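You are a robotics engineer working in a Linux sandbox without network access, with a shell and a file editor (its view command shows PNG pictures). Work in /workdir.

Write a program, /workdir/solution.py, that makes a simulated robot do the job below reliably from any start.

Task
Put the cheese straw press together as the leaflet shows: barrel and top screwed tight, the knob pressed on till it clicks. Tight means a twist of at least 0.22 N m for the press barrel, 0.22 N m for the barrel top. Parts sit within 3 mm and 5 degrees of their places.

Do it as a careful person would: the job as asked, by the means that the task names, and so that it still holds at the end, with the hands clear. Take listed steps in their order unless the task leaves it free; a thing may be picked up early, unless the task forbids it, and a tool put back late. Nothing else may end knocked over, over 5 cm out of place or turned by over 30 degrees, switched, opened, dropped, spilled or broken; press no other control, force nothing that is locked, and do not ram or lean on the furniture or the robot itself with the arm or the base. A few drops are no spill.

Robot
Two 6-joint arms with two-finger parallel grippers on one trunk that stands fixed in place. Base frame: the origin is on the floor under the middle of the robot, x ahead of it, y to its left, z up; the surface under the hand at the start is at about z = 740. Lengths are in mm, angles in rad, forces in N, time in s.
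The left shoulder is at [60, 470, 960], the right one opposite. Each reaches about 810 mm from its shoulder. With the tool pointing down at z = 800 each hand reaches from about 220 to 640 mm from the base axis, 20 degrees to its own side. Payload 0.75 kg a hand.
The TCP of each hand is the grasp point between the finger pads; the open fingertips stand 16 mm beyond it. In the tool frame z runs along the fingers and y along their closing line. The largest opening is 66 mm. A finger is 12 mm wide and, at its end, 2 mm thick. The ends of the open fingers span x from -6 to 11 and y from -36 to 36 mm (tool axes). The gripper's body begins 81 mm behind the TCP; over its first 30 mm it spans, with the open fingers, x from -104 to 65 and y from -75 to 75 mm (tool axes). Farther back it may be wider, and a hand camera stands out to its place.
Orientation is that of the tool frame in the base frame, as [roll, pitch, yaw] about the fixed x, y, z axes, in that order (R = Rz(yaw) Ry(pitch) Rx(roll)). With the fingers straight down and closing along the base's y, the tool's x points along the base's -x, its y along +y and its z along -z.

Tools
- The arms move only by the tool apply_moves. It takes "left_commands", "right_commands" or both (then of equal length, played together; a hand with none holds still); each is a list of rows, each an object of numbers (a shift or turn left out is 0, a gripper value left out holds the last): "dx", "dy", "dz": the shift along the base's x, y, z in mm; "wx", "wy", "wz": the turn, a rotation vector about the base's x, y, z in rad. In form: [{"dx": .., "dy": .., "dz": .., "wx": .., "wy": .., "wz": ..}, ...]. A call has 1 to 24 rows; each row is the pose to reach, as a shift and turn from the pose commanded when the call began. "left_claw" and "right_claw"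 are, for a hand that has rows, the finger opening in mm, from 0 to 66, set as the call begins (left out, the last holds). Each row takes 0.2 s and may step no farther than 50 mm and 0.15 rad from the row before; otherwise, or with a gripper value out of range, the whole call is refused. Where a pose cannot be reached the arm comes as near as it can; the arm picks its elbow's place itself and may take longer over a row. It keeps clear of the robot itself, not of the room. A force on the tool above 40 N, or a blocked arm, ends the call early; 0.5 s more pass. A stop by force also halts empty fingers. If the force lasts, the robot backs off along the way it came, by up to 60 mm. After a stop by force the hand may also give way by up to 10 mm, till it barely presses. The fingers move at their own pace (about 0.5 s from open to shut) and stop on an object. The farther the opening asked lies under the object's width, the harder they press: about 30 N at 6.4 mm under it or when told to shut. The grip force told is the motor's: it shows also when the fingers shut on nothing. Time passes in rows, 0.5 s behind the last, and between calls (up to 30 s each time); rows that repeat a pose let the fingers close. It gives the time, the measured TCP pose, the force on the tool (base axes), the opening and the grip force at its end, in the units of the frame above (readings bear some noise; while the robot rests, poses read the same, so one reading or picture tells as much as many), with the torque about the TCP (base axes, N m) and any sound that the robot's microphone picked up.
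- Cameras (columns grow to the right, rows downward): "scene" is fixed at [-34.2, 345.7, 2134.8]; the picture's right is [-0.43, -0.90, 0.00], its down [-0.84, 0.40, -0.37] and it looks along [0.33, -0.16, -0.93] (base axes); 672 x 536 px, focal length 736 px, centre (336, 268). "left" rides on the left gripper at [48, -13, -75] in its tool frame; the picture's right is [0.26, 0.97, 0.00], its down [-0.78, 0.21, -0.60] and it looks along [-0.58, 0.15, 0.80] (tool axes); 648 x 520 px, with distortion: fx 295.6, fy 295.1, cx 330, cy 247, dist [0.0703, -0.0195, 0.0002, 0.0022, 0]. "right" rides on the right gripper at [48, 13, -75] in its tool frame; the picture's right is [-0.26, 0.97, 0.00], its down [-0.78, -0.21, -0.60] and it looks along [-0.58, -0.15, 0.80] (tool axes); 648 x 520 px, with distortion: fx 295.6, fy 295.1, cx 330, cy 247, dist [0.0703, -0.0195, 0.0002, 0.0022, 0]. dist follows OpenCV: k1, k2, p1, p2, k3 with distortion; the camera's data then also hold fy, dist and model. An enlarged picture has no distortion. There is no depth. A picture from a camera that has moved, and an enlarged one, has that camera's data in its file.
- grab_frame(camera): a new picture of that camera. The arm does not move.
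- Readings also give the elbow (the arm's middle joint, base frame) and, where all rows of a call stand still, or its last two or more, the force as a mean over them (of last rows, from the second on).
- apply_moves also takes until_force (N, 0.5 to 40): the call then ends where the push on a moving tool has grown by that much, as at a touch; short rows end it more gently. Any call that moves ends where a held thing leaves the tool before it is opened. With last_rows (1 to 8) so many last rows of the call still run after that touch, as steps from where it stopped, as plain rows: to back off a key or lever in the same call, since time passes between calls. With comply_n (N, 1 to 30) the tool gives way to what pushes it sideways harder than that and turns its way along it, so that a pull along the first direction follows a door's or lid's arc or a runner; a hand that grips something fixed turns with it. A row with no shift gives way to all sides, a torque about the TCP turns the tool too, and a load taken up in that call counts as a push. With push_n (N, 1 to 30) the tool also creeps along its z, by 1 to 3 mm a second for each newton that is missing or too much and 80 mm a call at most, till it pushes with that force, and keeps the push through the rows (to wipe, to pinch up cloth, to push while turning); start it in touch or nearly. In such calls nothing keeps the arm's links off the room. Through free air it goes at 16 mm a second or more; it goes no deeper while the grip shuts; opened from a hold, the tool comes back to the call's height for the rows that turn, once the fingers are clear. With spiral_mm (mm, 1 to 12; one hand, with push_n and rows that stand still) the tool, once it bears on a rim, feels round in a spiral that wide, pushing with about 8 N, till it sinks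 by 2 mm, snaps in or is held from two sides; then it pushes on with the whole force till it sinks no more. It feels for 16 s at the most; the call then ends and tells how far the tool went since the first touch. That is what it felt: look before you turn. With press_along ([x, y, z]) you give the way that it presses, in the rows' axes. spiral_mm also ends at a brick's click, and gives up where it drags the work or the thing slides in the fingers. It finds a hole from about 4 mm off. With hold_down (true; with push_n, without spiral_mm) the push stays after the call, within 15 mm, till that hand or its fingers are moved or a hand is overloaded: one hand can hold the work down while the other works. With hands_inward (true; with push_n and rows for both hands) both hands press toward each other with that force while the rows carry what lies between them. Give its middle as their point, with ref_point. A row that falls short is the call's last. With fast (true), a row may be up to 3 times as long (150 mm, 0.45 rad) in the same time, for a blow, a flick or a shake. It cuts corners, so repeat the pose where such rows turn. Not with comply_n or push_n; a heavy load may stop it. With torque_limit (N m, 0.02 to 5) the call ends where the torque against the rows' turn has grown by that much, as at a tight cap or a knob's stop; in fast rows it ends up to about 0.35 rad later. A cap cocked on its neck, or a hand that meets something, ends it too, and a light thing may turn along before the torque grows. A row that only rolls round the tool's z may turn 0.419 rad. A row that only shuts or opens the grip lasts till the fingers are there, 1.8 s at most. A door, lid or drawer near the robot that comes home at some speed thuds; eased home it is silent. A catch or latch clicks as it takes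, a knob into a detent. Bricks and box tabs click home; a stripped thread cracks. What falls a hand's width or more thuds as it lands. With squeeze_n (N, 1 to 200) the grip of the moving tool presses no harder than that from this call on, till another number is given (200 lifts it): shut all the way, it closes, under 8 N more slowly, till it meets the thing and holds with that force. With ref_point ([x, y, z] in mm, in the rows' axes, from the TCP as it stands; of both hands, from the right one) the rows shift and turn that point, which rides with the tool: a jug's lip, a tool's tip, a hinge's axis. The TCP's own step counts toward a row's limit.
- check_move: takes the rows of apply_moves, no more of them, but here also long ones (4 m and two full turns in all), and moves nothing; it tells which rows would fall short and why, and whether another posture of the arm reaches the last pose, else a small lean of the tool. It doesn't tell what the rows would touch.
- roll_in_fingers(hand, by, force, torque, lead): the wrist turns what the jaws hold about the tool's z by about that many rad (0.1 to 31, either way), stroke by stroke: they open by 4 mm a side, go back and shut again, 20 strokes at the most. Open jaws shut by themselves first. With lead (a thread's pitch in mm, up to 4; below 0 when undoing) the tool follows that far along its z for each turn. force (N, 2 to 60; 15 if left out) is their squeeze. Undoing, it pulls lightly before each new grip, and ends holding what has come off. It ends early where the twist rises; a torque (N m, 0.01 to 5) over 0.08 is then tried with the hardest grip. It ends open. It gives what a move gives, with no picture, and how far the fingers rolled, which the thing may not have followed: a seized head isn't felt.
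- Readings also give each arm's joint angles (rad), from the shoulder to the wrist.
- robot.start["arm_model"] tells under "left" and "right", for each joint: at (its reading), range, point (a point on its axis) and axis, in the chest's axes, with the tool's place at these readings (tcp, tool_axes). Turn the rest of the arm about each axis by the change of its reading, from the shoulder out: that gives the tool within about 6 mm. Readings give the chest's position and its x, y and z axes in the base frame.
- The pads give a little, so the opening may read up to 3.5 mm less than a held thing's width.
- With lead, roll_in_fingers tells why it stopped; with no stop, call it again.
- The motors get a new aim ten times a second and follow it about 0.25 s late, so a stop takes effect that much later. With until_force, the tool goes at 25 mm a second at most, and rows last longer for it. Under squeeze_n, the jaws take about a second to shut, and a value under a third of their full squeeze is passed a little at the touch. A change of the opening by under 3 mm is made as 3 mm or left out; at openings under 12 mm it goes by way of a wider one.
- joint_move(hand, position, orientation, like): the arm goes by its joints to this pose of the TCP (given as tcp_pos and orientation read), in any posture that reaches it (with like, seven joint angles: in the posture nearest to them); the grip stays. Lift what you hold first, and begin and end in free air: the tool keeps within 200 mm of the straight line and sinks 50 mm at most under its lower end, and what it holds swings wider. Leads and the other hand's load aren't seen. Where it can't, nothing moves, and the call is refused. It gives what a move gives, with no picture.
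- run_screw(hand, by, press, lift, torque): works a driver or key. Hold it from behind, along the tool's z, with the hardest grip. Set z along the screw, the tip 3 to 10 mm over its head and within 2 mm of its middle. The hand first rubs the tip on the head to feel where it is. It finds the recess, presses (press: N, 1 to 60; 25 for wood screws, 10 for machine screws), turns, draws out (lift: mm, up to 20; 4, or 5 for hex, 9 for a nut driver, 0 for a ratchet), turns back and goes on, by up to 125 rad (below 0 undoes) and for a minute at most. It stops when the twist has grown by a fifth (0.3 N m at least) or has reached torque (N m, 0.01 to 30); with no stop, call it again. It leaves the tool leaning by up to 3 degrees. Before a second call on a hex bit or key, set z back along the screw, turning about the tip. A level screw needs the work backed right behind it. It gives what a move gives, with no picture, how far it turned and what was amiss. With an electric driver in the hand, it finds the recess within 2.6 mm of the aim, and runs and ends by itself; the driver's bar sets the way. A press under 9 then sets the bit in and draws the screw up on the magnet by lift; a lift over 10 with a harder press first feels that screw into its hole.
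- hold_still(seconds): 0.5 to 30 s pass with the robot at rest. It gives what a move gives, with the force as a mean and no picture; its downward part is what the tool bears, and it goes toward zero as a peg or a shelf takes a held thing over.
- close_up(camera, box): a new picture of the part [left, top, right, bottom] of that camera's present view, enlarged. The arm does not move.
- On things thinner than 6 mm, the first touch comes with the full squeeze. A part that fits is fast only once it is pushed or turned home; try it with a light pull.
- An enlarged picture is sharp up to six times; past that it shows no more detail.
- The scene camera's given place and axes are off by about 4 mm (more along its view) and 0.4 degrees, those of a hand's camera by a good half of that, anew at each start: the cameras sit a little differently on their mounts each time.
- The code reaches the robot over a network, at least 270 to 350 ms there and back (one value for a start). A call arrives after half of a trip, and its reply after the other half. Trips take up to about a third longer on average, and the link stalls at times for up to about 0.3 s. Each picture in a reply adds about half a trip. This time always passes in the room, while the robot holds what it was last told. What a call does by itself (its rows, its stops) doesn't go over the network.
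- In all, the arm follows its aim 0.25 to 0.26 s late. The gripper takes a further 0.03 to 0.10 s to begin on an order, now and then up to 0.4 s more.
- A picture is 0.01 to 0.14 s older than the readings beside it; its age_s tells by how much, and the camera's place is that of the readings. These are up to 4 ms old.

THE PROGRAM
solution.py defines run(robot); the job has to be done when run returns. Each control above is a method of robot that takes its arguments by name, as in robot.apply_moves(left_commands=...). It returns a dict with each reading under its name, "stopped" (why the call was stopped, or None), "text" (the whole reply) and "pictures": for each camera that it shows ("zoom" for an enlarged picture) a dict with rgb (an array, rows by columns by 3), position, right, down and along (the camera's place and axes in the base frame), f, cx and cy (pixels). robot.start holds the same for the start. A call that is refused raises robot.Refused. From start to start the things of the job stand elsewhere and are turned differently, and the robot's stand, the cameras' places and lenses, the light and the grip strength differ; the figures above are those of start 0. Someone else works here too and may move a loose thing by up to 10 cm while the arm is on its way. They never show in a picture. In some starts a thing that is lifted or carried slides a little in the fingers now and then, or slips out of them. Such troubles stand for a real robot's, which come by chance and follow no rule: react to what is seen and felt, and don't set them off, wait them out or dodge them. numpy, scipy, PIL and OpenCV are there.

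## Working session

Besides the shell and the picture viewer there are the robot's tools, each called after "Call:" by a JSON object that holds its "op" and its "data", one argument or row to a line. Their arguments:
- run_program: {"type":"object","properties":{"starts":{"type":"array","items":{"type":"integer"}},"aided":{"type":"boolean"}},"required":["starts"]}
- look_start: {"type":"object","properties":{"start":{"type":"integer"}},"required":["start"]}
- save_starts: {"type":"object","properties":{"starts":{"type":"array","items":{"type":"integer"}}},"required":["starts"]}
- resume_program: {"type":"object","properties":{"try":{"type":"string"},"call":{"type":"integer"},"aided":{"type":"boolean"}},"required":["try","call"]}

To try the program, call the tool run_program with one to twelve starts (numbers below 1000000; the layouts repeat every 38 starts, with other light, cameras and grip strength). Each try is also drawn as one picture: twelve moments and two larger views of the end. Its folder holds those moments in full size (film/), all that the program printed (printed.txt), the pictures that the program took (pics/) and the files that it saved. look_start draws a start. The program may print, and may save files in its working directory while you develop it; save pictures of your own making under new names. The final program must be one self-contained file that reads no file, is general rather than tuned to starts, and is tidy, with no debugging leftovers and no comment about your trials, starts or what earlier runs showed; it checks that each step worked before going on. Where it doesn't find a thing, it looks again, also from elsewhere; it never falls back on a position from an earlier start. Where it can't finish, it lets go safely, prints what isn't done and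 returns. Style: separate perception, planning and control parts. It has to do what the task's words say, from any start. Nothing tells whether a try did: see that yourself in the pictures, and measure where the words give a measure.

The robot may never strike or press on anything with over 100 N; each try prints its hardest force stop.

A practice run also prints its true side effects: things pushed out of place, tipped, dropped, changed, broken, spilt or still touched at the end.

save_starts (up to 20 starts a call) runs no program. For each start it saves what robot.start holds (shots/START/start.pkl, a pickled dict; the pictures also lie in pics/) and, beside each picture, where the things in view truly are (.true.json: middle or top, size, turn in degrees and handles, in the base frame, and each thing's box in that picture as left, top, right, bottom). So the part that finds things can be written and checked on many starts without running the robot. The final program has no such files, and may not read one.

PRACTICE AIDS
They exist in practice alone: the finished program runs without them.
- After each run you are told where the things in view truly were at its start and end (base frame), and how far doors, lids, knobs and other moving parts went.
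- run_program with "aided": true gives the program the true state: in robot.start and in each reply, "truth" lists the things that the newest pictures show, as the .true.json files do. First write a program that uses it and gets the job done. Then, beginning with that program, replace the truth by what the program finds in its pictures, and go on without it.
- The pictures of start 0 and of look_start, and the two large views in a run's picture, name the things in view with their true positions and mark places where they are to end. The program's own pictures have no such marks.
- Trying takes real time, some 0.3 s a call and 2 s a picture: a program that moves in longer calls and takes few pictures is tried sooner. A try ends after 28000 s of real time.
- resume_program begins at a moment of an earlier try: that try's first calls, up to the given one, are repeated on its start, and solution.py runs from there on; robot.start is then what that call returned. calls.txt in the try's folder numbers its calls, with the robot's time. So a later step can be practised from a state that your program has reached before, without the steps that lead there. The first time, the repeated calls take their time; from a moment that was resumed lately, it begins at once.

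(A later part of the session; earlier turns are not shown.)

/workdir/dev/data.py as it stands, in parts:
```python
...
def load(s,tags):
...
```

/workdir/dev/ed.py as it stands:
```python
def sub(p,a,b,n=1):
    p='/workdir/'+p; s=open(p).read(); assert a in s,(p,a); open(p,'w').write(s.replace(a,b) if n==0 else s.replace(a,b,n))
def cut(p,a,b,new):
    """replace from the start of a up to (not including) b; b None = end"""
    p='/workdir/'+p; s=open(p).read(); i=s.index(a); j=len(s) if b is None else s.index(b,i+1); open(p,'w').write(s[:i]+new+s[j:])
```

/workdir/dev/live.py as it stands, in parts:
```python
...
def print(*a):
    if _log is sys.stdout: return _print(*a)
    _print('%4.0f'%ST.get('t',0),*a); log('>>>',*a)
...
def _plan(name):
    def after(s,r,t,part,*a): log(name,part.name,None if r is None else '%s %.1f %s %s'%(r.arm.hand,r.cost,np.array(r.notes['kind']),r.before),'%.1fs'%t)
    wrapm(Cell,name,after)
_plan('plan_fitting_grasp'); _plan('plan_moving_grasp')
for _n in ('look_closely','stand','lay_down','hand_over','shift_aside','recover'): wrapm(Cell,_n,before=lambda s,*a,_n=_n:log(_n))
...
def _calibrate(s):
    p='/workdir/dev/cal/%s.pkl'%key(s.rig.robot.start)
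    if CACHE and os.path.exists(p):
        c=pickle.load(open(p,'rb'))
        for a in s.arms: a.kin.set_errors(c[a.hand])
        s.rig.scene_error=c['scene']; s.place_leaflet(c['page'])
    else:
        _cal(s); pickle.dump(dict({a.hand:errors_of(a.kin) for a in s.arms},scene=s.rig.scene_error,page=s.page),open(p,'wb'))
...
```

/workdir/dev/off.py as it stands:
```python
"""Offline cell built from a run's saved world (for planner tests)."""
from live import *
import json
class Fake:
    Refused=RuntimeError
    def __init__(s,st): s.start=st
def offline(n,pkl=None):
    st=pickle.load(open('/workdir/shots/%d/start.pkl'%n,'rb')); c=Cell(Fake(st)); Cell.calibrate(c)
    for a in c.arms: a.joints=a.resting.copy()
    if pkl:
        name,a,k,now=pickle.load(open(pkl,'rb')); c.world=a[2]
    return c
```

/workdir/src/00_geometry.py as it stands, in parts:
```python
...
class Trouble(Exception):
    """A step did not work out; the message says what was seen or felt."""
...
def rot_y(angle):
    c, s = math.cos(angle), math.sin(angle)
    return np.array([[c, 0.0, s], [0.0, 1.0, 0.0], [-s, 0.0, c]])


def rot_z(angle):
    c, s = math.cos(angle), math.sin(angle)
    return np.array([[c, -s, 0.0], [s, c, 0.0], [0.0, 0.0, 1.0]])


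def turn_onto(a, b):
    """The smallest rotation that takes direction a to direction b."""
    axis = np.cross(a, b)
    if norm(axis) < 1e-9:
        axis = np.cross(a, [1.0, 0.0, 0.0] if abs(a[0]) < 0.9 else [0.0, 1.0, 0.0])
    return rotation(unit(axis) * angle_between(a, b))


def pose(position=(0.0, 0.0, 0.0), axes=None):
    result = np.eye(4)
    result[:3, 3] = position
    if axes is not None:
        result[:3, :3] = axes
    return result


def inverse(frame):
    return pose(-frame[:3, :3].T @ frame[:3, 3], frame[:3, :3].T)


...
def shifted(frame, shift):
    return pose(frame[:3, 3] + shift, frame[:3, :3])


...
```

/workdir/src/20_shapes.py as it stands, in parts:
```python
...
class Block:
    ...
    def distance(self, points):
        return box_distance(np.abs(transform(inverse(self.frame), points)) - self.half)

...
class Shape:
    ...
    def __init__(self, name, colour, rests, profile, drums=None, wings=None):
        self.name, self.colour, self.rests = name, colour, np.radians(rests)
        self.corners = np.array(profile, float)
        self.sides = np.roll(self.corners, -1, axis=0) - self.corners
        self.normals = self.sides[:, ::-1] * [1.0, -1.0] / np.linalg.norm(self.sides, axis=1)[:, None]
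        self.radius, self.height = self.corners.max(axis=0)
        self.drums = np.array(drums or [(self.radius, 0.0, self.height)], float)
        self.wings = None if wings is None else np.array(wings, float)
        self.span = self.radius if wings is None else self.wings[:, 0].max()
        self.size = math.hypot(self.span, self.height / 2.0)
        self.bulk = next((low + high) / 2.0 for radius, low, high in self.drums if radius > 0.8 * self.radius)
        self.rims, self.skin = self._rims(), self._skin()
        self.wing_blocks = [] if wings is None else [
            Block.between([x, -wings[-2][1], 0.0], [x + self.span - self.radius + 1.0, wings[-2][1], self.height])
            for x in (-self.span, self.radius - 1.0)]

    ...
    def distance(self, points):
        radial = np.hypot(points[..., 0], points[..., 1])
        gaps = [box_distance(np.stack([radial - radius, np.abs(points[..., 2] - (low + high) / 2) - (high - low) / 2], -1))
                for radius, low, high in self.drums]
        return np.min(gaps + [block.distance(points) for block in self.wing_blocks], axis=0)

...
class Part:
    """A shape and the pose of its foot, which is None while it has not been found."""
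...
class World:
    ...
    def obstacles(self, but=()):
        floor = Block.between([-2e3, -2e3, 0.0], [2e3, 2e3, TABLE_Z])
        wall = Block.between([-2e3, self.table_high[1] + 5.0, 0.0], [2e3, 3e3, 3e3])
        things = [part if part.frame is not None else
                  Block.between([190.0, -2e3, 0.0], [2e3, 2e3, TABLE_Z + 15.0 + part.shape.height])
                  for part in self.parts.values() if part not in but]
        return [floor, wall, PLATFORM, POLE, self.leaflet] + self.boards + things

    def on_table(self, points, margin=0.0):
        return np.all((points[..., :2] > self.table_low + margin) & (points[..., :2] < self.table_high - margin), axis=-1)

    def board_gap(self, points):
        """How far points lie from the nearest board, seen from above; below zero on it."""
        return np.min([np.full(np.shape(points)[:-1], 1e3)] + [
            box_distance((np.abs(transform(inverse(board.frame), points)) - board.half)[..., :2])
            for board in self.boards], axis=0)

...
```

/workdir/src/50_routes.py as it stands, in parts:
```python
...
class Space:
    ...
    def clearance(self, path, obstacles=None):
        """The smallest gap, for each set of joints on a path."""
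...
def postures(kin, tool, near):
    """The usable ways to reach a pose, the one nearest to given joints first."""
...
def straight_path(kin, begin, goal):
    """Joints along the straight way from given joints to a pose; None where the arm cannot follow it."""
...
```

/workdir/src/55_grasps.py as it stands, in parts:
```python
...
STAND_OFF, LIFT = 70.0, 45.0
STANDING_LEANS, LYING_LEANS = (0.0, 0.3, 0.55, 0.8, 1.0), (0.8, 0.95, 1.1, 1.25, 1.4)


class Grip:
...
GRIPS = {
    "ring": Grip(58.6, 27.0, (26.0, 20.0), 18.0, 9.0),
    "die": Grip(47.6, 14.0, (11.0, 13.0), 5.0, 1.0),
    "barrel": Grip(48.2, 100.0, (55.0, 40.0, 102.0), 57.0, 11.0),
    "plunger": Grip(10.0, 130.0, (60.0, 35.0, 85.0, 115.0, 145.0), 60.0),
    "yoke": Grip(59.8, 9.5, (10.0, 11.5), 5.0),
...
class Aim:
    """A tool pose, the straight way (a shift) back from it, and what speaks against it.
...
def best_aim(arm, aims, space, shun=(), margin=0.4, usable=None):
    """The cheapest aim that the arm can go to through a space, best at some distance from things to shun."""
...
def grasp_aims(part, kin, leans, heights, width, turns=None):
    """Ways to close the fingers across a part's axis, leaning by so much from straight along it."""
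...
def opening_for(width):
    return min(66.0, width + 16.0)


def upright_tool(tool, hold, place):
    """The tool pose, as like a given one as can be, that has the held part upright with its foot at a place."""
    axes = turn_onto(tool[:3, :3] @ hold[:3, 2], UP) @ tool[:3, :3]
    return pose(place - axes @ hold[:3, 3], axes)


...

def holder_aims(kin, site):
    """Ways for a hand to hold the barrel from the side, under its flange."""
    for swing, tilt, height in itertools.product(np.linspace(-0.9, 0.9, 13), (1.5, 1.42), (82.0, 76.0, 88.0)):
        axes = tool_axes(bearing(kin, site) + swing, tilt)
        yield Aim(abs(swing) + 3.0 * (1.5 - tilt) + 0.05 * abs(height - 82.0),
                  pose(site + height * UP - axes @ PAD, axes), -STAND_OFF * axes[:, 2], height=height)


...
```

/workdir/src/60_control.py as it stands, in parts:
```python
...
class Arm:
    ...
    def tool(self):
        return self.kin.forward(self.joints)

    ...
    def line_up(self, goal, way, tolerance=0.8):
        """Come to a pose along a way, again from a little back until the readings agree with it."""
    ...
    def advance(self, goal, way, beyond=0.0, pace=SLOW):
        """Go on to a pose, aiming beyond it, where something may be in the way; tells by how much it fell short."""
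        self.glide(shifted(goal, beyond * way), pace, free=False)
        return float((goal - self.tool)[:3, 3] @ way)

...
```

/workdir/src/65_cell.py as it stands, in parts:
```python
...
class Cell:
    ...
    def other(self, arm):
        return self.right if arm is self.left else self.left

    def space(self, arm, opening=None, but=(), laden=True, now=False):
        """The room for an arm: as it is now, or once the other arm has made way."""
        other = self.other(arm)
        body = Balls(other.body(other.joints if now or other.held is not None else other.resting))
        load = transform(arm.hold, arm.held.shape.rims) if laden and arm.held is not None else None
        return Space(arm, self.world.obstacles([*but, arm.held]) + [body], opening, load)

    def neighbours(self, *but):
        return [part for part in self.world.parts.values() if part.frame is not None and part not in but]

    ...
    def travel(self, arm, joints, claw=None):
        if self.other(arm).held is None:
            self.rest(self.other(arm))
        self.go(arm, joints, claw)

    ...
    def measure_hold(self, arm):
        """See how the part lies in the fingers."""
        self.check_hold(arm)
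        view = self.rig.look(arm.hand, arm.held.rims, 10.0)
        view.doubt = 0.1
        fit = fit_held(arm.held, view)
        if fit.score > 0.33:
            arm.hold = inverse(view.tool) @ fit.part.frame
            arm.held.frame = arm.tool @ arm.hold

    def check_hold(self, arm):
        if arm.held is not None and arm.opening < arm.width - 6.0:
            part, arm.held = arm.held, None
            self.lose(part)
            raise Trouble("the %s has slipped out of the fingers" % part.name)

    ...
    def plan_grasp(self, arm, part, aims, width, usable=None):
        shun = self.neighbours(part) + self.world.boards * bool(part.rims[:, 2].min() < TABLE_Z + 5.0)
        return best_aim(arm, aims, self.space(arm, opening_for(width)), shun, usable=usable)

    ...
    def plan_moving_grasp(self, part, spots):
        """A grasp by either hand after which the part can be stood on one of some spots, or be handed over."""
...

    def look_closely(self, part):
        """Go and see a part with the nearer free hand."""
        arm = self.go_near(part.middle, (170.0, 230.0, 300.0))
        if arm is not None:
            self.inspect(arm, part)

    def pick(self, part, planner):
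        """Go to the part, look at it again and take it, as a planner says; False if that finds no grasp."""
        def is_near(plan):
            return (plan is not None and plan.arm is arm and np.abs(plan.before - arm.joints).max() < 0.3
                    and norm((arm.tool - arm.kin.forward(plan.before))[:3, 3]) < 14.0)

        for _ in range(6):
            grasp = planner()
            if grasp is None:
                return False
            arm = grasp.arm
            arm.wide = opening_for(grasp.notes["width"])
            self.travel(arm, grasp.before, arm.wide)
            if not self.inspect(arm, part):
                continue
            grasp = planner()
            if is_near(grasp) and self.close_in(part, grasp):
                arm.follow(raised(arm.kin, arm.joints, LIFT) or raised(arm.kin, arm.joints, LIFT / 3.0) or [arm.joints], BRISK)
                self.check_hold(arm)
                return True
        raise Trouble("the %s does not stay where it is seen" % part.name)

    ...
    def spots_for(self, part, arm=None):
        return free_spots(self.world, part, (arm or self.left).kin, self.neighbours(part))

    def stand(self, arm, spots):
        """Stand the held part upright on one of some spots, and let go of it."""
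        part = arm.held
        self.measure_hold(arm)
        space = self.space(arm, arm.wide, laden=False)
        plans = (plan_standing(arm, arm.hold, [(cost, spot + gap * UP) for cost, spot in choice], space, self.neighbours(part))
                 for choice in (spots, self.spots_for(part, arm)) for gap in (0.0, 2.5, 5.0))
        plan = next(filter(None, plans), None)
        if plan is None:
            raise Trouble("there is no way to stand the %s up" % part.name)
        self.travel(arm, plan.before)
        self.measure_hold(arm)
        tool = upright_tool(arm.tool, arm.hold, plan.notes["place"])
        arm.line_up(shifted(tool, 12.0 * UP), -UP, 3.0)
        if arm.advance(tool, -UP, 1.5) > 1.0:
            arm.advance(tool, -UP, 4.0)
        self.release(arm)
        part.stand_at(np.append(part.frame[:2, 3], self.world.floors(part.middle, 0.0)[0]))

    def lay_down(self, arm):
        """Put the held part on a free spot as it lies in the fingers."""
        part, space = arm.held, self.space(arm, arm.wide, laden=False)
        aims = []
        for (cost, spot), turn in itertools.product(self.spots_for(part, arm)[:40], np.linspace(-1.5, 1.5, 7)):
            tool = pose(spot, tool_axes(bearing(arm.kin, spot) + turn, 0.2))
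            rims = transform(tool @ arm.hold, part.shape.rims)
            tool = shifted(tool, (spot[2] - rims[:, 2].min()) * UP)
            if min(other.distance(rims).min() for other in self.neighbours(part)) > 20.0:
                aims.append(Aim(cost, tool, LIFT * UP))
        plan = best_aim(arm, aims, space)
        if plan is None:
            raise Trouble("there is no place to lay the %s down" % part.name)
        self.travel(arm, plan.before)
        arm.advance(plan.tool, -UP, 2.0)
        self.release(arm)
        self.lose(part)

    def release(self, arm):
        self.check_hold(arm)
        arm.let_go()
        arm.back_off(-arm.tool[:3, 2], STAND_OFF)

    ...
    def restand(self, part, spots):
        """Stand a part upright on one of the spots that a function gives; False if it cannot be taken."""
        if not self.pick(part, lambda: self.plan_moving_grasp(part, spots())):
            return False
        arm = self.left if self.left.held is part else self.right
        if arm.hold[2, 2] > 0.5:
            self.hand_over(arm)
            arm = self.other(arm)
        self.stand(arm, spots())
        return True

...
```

View /workdir/shots/16/pics/000_scene.png

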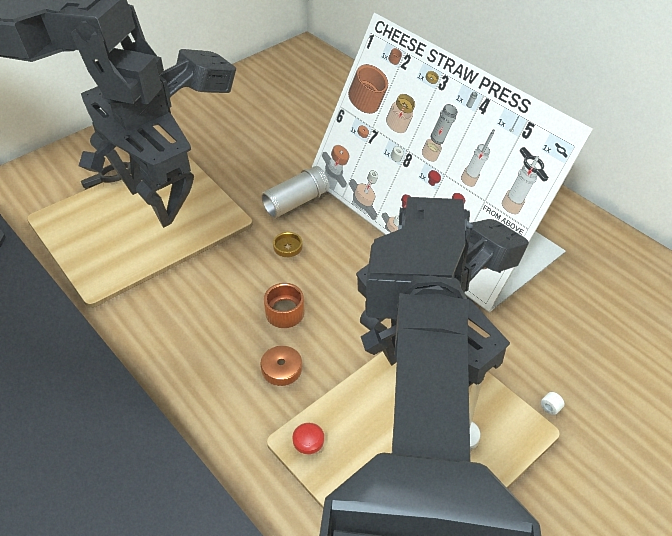

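```bash
cd /workdir && cat > dev/far.py <<'E'
from off import *
import collections
cases=[(16,'runs/029_start16/fits/055_refit_barrel.pkl','barrel'),(11,'runs/029_start11/fits/076_refit_barrel.pkl','barrel'),(11,'runs/029_start11/fits/076_refit_barrel.pkl','plunger'),(10,'runs/029_start10/fits/200_refit_plunger.pkl','plunger'),(16,'runs/029_start16/fits/055_refit_barrel.pkl','collar')]
def why(arm,aims,space):
    c=collections.Counter(); ok=[]
    for aim in aims:
        ps=postures(arm.kin,aim.tool,arm.joints)
        if not ps: c['reach']+=1; continue
        for j in ps:
            if space.clearance([j])[0]<0.4:
                g=[space.clearance([j],[o])[0] for o in space.obstacles]; o=space.obstacles[int(np.argmin(g))]
                c['hit '+getattr(o,'name',str(int(np.argmin(g))))]+=1; continue
            path=straight_path(arm.kin,j,shifted(aim.tool,aim.back))
            if path is None or path[-1][2]<0.33 or min(abs(q[4]) for q in path)<WRIST_GAP-0.05: c['path']+=1; continue
            if space.clearance(path).min()<0.4: c['pathhit']+=1; continue
            c['ok']+=1; ok.append((aim,j))
    return c,ok
if __name__=='__main__':
  for n,p,name in cases:
    c=offline(n,p); part=c.world.parts[name]; g=GRIPS[name]
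    print(n,name,'foot',part.frame[:3,3],'axis',np.round(part.frame[:3,2]*100),'leaflet gap',c.world.leaflet.distance(part.rims).min(), 'page',c.page[:3,3],np.round(c.page[:3,2]*100))
    for arm in c.arms:
        sp=c.space(arm,opening_for(g.width))
        for leans in (LYING_LEANS,(1.57,1.75,1.9,2.1,2.3)):
            r,ok=why(arm,list(grasp_aims(part,arm.kin,leans,g.moving,g.width)),sp)
            print('  ',arm.hand,leans,dict(r),sorted({(round(a.notes['kind'][0],2),a.notes['kind'][1],round(a.notes['kind'][2])) for a,j in ok})[:12])
E
python dev/far.py
```

```text
16 barrel foot [546.3 288.8 761.9] axis [100.  -9.   4.] leaflet gap -3.7509063963006497 page [656.8 110.  740. ] [-87.  -0.  50.]
   left (0.8, 0.95, 1.1, 1.25, 1.4) {'reach': 287, 'hit 4': 4, 'ok': 2, 'hit 0': 1} [(1.4, 40.0, 0), (1.4, 40.0, 3)]
   left (1.57, 1.75, 1.9, 2.1, 2.3) {'ok': 108, 'reach': 92, 'hit 0': 113, 'hit 4': 22, 'hit barrel': 7} [(1.57, 40.0, 0), (1.57, 40.0, 3), (1.57, 55.0, 0), (1.57, 55.0, 3), (1.75, 40.0, 0), (1.75, 40.0, 3), (1.75, 55.0, 0), (1.75, 55.0, 3), (1.75, 102.0, 0), (1.75, 102.0, 3), (1.9, 40.0, 0), (1.9, 40.0, 3)]
   right (0.8, 0.95, 1.1, 1.25, 1.4) {'reach': 294} []
   right (1.57, 1.75, 1.9, 2.1, 2.3) {'reach': 282} []
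11 barrel foot [589.9 350.2 762.5] axis [100.  -0.   4.] leaflet gap 64.84029645933495 page [711.8  42.  740. ] [-87.  -4.  50.]
   left (0.8, 0.95, 1.1, 1.25, 1.4) {'reach': 306} []
   left (1.57, 1.75, 1.9, 2.1, 2.3) {'ok': 110, 'reach': 118, 'hit 0': 83, 'hit 5': 19, 'hit barrel': 9} [(1.57, 40.0, 0), (1.57, 40.0, 3), (1.57, 55.0, 0), (1.57, 55.0, 3), (1.75, 40.0, 0), (1.75, 40.0, 3), (1.75, 55.0, 0), (1.75, 55.0, 3), (1.75, 102.0, 0), (1.75, 102.0, 3), (1.9, 40.0, 0), (1.9, 40.0, 3)]
   right (0.8, 0.95, 1.1, 1.25, 1.4) {'reach': 306} []
   right (1.57, 1.75, 1.9, 2.1, 2.3) {'reach': 282} []
11 plunger foot [ 636.  -240.4  761.3] axis [ 99. -11. -11.] leaflet gap 66.57094023899478 page [711.8  42.  740. ] [-87.  -4.  50.]
   left (0.8, 0.95, 1.1, 1.25, 1.4) {'reach': 450} []
   left (1.57, 1.75, 1.9, 2.1, 2.3) {'reach': 550} []
   right (0.8, 0.95, 1.1, 1.25, 1.4) {'reach': 450} []
   right (1.57, 1.75, 1.9, 2.1, 2.3) {'reach': 494, 'ok': 27, 'hit 0': 31, 'hit plunger': 8, 'hit 6': 2} [(1.9, 35.0, 0), (1.9, 35.0, 3), (2.1, 35.0, 0), (2.1, 60.0, 0), (2.1, 60.0, 3), (2.3, 35.0, 0), (2.3, 60.0, 0), (2.3, 60.0, 3), (2.3, 85.0, 0), (2.3, 85.0, 3)]
10 plunger foot [625.3 -59.3 762.5] axis [ 94. -32. -12.] leaflet gap 9.015860306610136 page [694.4 129.2 740. ] [-85. -16.  50.]
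   left (0.8, 0.95, 1.1, 1.25, 1.4) {'reach': 450} []
   left (1.57, 1.75, 1.9, 2.1, 2.3) {'reach': 550} []
   right (0.8, 0.95, 1.1, 1.25, 1.4) {'reach': 450} []
   right (1.57, 1.75, 1.9, 2.1, 2.3) {'reach': 550} []
16 collar foot [ 604.4 -262.4  752.9] axis [-100.   -4.   -6.] leaflet gap 147.7059826493725 page [656.8 110.  740. ] [-87.  -0.  50.]
   left (0.8, 0.95, 1.1, 1.25, 1.4) {'reach': 384} []
   left (1.57, 1.75, 1.9, 2.1, 2.3) {'reach': 400} []
   right (0.8, 0.95, 1.1, 1.25, 1.4) {'reach': 243, 'ok': 14, 'hit 0': 105, 'hit 6': 30, 'pathhit': 4, 'hit plunger': 42} [(1.1, 11.0, 0), (1.1, 11.0, 3), (1.1, 13.5, 0), (1.1, 13.5, 3), (1.25, 11.0, 0), (1.25, 11.0, 3), (1.25, 13.5, 0), (1.25, 13.5, 3), (1.4, 11.0, 0), (1.4, 11.0, 3), (1.4, 13.5, 0), (1.4, 13.5, 3)]
   right (1.57, 1.75, 1.9, 2.1, 2.3) {'ok': 26, 'reach': 236, 'hit 0': 131, 'pathhit': 3, 'hit plunger': 36, 'hit 6': 17} [(1.57, 11.0, 0), (1.57, 11.0, 3), (1.57, 13.5, 0), (1.57, 13.5, 3), (1.75, 11.0, 0), (1.75, 11.0, 3), (1.75, 13.5, 0), (1.75, 13.5, 3), (1.9, 11.0, 0), (1.9, 11.0, 3), (1.9, 13.5, 0), (1.9, 13.5, 3)]
```

```bash
cd /workdir && cat > /tmp/e.py <<'E'
import sys; sys.path.insert(0,'/workdir/dev')
from ed import *
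sub('src/20_shapes.py','''        self.corners = np.array(profile, float)
''','''        self.lying = next((tilt for tilt in self.rests if math.sin(tilt) > 0.8), math.pi / 2.0)
        self.corners = np.array(profile, float)
''')
sub('src/55_grasps.py','''STANDING_LEANS, LYING_LEANS = (0.0, 0.3, 0.55, 0.8, 1.0), (0.8, 0.95, 1.1, 1.25, 1.4)
''','''STANDING_LEANS, LYING_LEANS = (0.0, 0.3, 0.55, 0.8, 1.0), (0.8, 0.95, 1.1, 1.25, 1.4)
ANY_LEANS = np.arange(0.4, 2.81, 0.2)
''')
sub('src/55_grasps.py','''(60.0, 35.0, 85.0, 115.0, 145.0), 60.0),''','''(60.0, 35.0, 85.0, 115.0, 145.0), 60.0, 6.0, 40.2),''')
sub('src/55_grasps.py','''def holder_aims(kin, site):''','''def laying_aims(world, part, hold, spots, others):
    """Ways to put a held part on its side, or else upside down, flat and clear of others over some spots."""
    shape, roll = part.shape, rot_z(-math.atan2(hold[2, 1], hold[2, 0]))
    for tilt, turn in itertools.product((shape.lying, math.pi), np.arange(16) * math.pi / 8.0):
        axes = rot_z(turn) @ rot_y(tilt) @ roll
        for cost, spot in spots[::len(spots) // 30 + 1] if axes[2] @ hold[2, :3] < -0.25 else ():
            foot = spot - axes[:, 2] * GRIPS[part.name].balance
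            laid = Part(shape, pose([foot[0], foot[1], spot[2] - (shape.rims @ axes[2]).min()], axes))
            rims = laid.rims[::3]
            room = min(other.distance(rims).min() for other in [*others, world.leaflet])
            edge = world.board_gap(rims) * math.copysign(1.0, world.board_gap(spot))
            if room > 25.0 and edge.min() > 6.0 and world.on_table(rims, 45.0).all():
                yield Aim(0.5 * cost + 0.03 * max(0.0, 70.0 - room) + 5.0 * (tilt == math.pi),
                          laid.frame @ inverse(hold), LIFT * UP, laid=laid)


def holder_aims(kin, site):''')
sub('src/65_cell.py','''    def look_closely(self, part):''','''    def plan_any_grasp(self, part):
        """A grasp from whichever side a hand gets at the part."""
        grip = GRIPS[part.name]
        choices = [(grip.moving, grip.width)] + [((grip.upturned,), grip.upturned_width)] * (grip.upturned is not None)
        plans = [self.plan_grasp(arm, part, grasp_aims(part, arm.kin, ANY_LEANS, heights, width), width)
                 for arm in self.arms for heights, width in choices]
        return min(filter(None, plans), key=lambda plan: plan.cost, default=None)

    def look_closely(self, part):''')
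cut('src/65_cell.py','    def lay_down(self, arm):','    def release(self, arm):','''    def plan_laying(self, arm):
        """How to lay the held part down, best so that the hand can then take it the right way to stand it up."""
        part, grip = arm.held, GRIPS[arm.held.name]
        space = self.space(arm, arm.wide, laden=False)

        def can_take(aim):
            aims = grasp_aims(aim.notes["laid"], arm.kin, LYING_LEANS[1:3], grip.moving[:1], grip.width, (0.0, math.pi))
            return best_aim(arm, aims, space) is not None

        aims = list(laying_aims(self.world, part, arm.hold, self.spots_for(part, arm), self.neighbours(part)))
        return best_aim(arm, aims, space, self.neighbours(part), usable=can_take) or best_aim(arm, aims, space, margin=-3.0)

    def lay_down(self, arm):
        self.measure_hold(arm)
        part, plan = arm.held, self.plan_laying(arm)
        if plan is None:
            raise Trouble("there is no place to lay the %s down" % part.name)
        self.travel(arm, plan.before)
        self.measure_hold(arm)
        laid = plan.notes["laid"]
        axes = turn_onto(part.frame[:3, 2], laid.frame[:3, 2]) @ part.frame[:3, :3]
        self.set_down(arm, pose(laid.frame[:3, 3], axes) @ inverse(arm.hold))

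    def set_down(self, arm, tool):
        arm.line_up(shifted(tool, 12.0 * UP), -UP, 3.0)
        if arm.advance(tool, -UP, 1.5) > 1.0:
            arm.advance(tool, -UP, 4.0)
        self.release(arm)

''')
sub('src/65_cell.py','''        tool = upright_tool(arm.tool, arm.hold, plan.notes["place"])
        arm.line_up(shifted(tool, 12.0 * UP), -UP, 3.0)
        if arm.advance(tool, -UP, 1.5) > 1.0:
            arm.advance(tool, -UP, 4.0)
        self.release(arm)
''','''        self.set_down(arm, upright_tool(arm.tool, arm.hold, plan.notes["place"]))
''')
sub('src/65_cell.py','''        """Stand a part upright on one of the spots that a function gives; False if it cannot be taken."""
        if not self.pick(part, lambda: self.plan_moving_grasp(part, spots())):
            return False
        arm = self.left if self.left.held is part else self.right
        if arm.hold[2, 2] > 0.5:''','''        """Stand a part upright on one of the spots that a function gives, or else lay it so that this can be done.

        Tells whether the part could be taken at all.
        """
        arm = self.pick(part, lambda: self.plan_moving_grasp(part, spots()))
        if arm is None:
            arm = self.pick(part, lambda: self.plan_any_grasp(part)) if 0.7 < part.tilt < 2.4 else None
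            if arm is not None:
                self.lay_down(arm)
            return arm is not None
        if arm.hold[2, 2] > 0.5:''')
sub('src/65_cell.py','''as a planner says; False if that finds no grasp."""''','''as a planner says; gives the arm, or None for no grasp."""''')
sub('src/65_cell.py','''            if grasp is None:
                return False
            arm = grasp.arm
''','''            if grasp is None:
                return None
            arm = grasp.arm
''')
sub('src/65_cell.py','''                self.check_hold(arm)
                return True
        raise Trouble("the %s does not stay''','''                self.check_hold(arm)
                return arm
        raise Trouble("the %s does not stay''')
sub('dev/live.py',"_plan('plan_fitting_grasp');","_plan('plan_fitting_grasp'); _plan('plan_any_grasp');")
E
python /tmp/e.py && cat > dev/far2.py <<'E'
from far import *
for n,p,name in cases:
    c=offline(n,p); part=c.world.parts[name]; g=GRIPS[name]
    pl=c.plan_moving_grasp(part,c.spots_for(part))
    pl=c.plan_any_grasp(part)
    if pl is None: continue
    arm=pl.arm; print('   tool z',np.round(pl.tool[:3,2]*100),'y',np.round(pl.tool[:3,1]*100))
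    arm.joints=pl.before; arm.held=part; arm.hold=pl.notes['hold']; arm.wide=opening_for(pl.notes['width'])
    t=time.process_time(); q=c.plan_laying(arm); print('   lay %.1fs'%(time.process_time()-t),q and (q.cost,q.notes['laid'].middle,np.round(q.notes['laid'].frame[:3,2]*100),q.before))
    if q is None: continue
    arm.held=None; part.frame=q.notes['laid'].frame; arm.joints=q.before
    c.plan_moving_grasp(part,c.spots_for(part))
E
python dev/far2.py
```

```text
   0 #0 plan_moving_grasp barrel None 0.6s
   0 #0 plan_any_grasp barrel left 1.4 [ 1.6 55.   0. ] [ 0.3  0.8  1.  -0.   1.3  0.3] 0.1s
   tool z [   7.   -1. -100.] y [  9. 100.   0.]
   lay 0.3s (np.float64(0.8478167786301317), array([517.2, 229.2, 765.5]), array([92., 38.,  3.]), array([ 0.5,  0.7,  1.3, -0.1,  1.1,  0.9]))
   0 #0 plan_moving_grasp barrel left 0.5 [ 1.4 55.   0. ] [0.4 0.8 1.1 0.1 1.4 0.8] 0.1s
   0 #0 plan_moving_grasp barrel None 0.0s
   0 #0 plan_any_grasp barrel left 1.4 [ 1.8 55.   0. ] [ 0.2  0.7  1.2 -0.1  0.9  0.2] 0.1s
   tool z [ 27.  -0. -96.] y [  0. 100.   0.]
   lay 0.2s (np.float64(0.9663217321550317), array([561. , 556. , 765.5]), array([  0., 100.,   3.]), array([-0.1,  0.7,  1.4, -0.3,  1.1,  1.6]))
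   0 #0 plan_moving_grasp barrel left 0.6 [ 1.4 55.   0. ] [-0.2  0.7  1.3  0.2  1.2  1.3] 0.1s
   0 #0 plan_moving_grasp plunger None 0.1s
   0 #0 plan_any_grasp plunger right 2.1 [ 2.2 60.   0. ] [ 0.5  0.9  1.  -0.4  0.8  0.7] 0.2s
   tool z [ 49.  -5. -87.] y [11. 99.  0.]
   lay 0.4s (np.float64(1.1009309371408984), array([ 561. , -417.9,  751.7]), array([ -0., -99., -10.]), array([ 0.3,  0.8,  1.2, -0.5,  1.4,  2. ]))
   0 #0 plan_moving_grasp plunger right 1.0 [ 1.4 60.   0. ] [-0.   0.7  1.4  0.3  1.1  1.4] 0.1s
   0 #0 plan_moving_grasp plunger None 0.1s
   0 #0 plan_any_grasp plunger right 7.1 [ 2. 35.  0.] [0.5 0.9 1.3 0.6 0.3 0.5] 0.2s
   tool z [ 53.  50. -69.] y [31. 64. 70.]
   lay 0.4s (np.float64(1.5280126954781352), array([ 500.8, -327.6,  751.7]), array([-92.,  38., -10.]), array([ 0.2,  0.9,  1. ,  0.2,  1.5, -2.6]))
   0 #0 plan_moving_grasp plunger right 1.3 [ 1.4 60.   0. ] [ 0.4  0.5  1.8 -0.3  0.7 -2.2] 0.1s
   0 #0 plan_moving_grasp collar None 0.8s
   0 #0 plan_any_grasp collar right 1.5 [ 1.6 11.   0. ] [0.4 0.9 1.  0.  1.2 0.3] 0.1s
   tool z [   9.    0. -100.] y [ -4. 100.   0.]
   lay 0.2s (np.float64(0.3875200975911051), array([ 573., -364.,  752.]), array([100.,   0.,   0.]), array([0.2, 0.8, 1.3, 0. , 1.1, 0.2]))
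   0 #0 plan_moving_grasp collar None 0.7s
```

```bash
cd /workdir && python - <<'E'
import sys; sys.path.insert(0,'/workdir/dev')
from ed import *
sub('src/65_cell.py','LYING_LEANS[1:3], grip.moving[:1]','LYING_LEANS[1:2], grip.moving[:1]')
E
python - <<'E'
import json,glob,numpy as np
rows={}
for n in range(20):
    T={}
    for f in glob.glob('/workdir/shots/%d/pics/*.true.json'%n):
        d=json.load(open(f)); d=d if isinstance(d,list) else d.get('things',d)
        for t in d: T[t['name'].split()[-1]]=t
    print(n,' '.join('%s(%d,%d%s)'%(k[:3],t['centre'][0],t['centre'][1],'' if t.get('tilt',0)<5 else ',T%d'%t['tilt']) for k,t in sorted(T.items()) if k in 'ring die barrel plunger yoke top collar knob'.split()))
E
```

```text
0 bar(573,252) col(383,134) die(545,423) kno(569,-10) plu(382,-104) rin(461,154) top(392,252) yok(393,593)
1 bar(570,495) col(306,-229) die(445,43) kno(586,48) plu(619,-193) rin(491,119) top(370,-117) yok(334,137)
2 bar(609,396) col(311,-107) die(377,172) kno(369,18) plu(541,-223) rin(534,206) top(593,94) yok(376,312)
3 bar(487,549) col(471,72) die(452,340) kno(452,-215) plu(516,-204) rin(410,214) top(291,23,T18) yok(316,519)
4 bar(297,514) col(476,-163) die(487,584) kno(506,31) plu(372,-275,T96) rin(413,281) top(315,-28) yok(523,299)
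5 bar(363,323) col(497,-130) die(514,196) kno(441,62,T180) plu(346,-58) rin(390,113) top(291,104) yok(464,507)
6 bar(328,396) col(534,86) die(440,498) kno(385,224) plu(490,191) rin(496,293) top(532,-36) yok(321,659)
7 bar(426,637) col(338,-143) die(440,332) kno(660,59) plu(616,-89) rin(513,159) top(615,-236,T15) yok(541,462)
8 bar(324,397) col(531,113) die(311,80) kno(332,-225) plu(416,105,T81) rin(446,182) top(553,-32,T12) yok(523,488)
9 bar(331,253) col(394,61) die(589,375) kno(491,-265) plu(558,92) rin(476,105) top(316,-240) yok(435,609,T10)
10 bar(597,564) col(327,121) die(604,199) kno(530,-124) plu(701,-83,T96) rin(475,160) top(485,-208) yok(471,621,T9)
11 bar(642,350,T88) col(347,-129) die(406,197,T13) kno(416,-321) plu(714,-249,T96) rin(496,71) top(431,-46,T14) yok(338,302)
12 bar(321,434) col(417,-145) die(531,338) kno(502,-205) plu(457,3) rin(435,97) top(551,84) yok(471,184)
13 bar(340,338) col(443,83) die(331,196) kno(417,144) plu(391,-289,T96) rin(435,250) top(548,267) yok(462,660)
14 bar(359,317) col(559,-91) die(504,331) kno(525,60) plu(421,95) rin(465,195) top(354,-108) yok(560,469)
15 bar(275,168,T88) col(408,-51) die(283,311) kno(609,-140) plu(430,-168) rin(452,58) top(615,113) yok(393,436)
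16 bar(595,289,T88) col(593,-258,T90) die(517,214) kno(307,-91) plu(466,-213) rin(426,109) top(360,32) yok(395,554,T16)
17 bar(460,739) col(536,124,T35) die(329,642) kno(360,120) plu(289,-54) rin(421,280) top(531,358) yok(519,518)
18 bar(598,227) col(569,78) die(464,335) kno(518,-238) plu(607,-55) rin(441,119) top(349,72) yok(412,488)
19 bar(575,267) col(404,-216) die(354,323) kno(341,-153) plu(550,-108) rin(416,160) top(307,117) yok(479,412)
```

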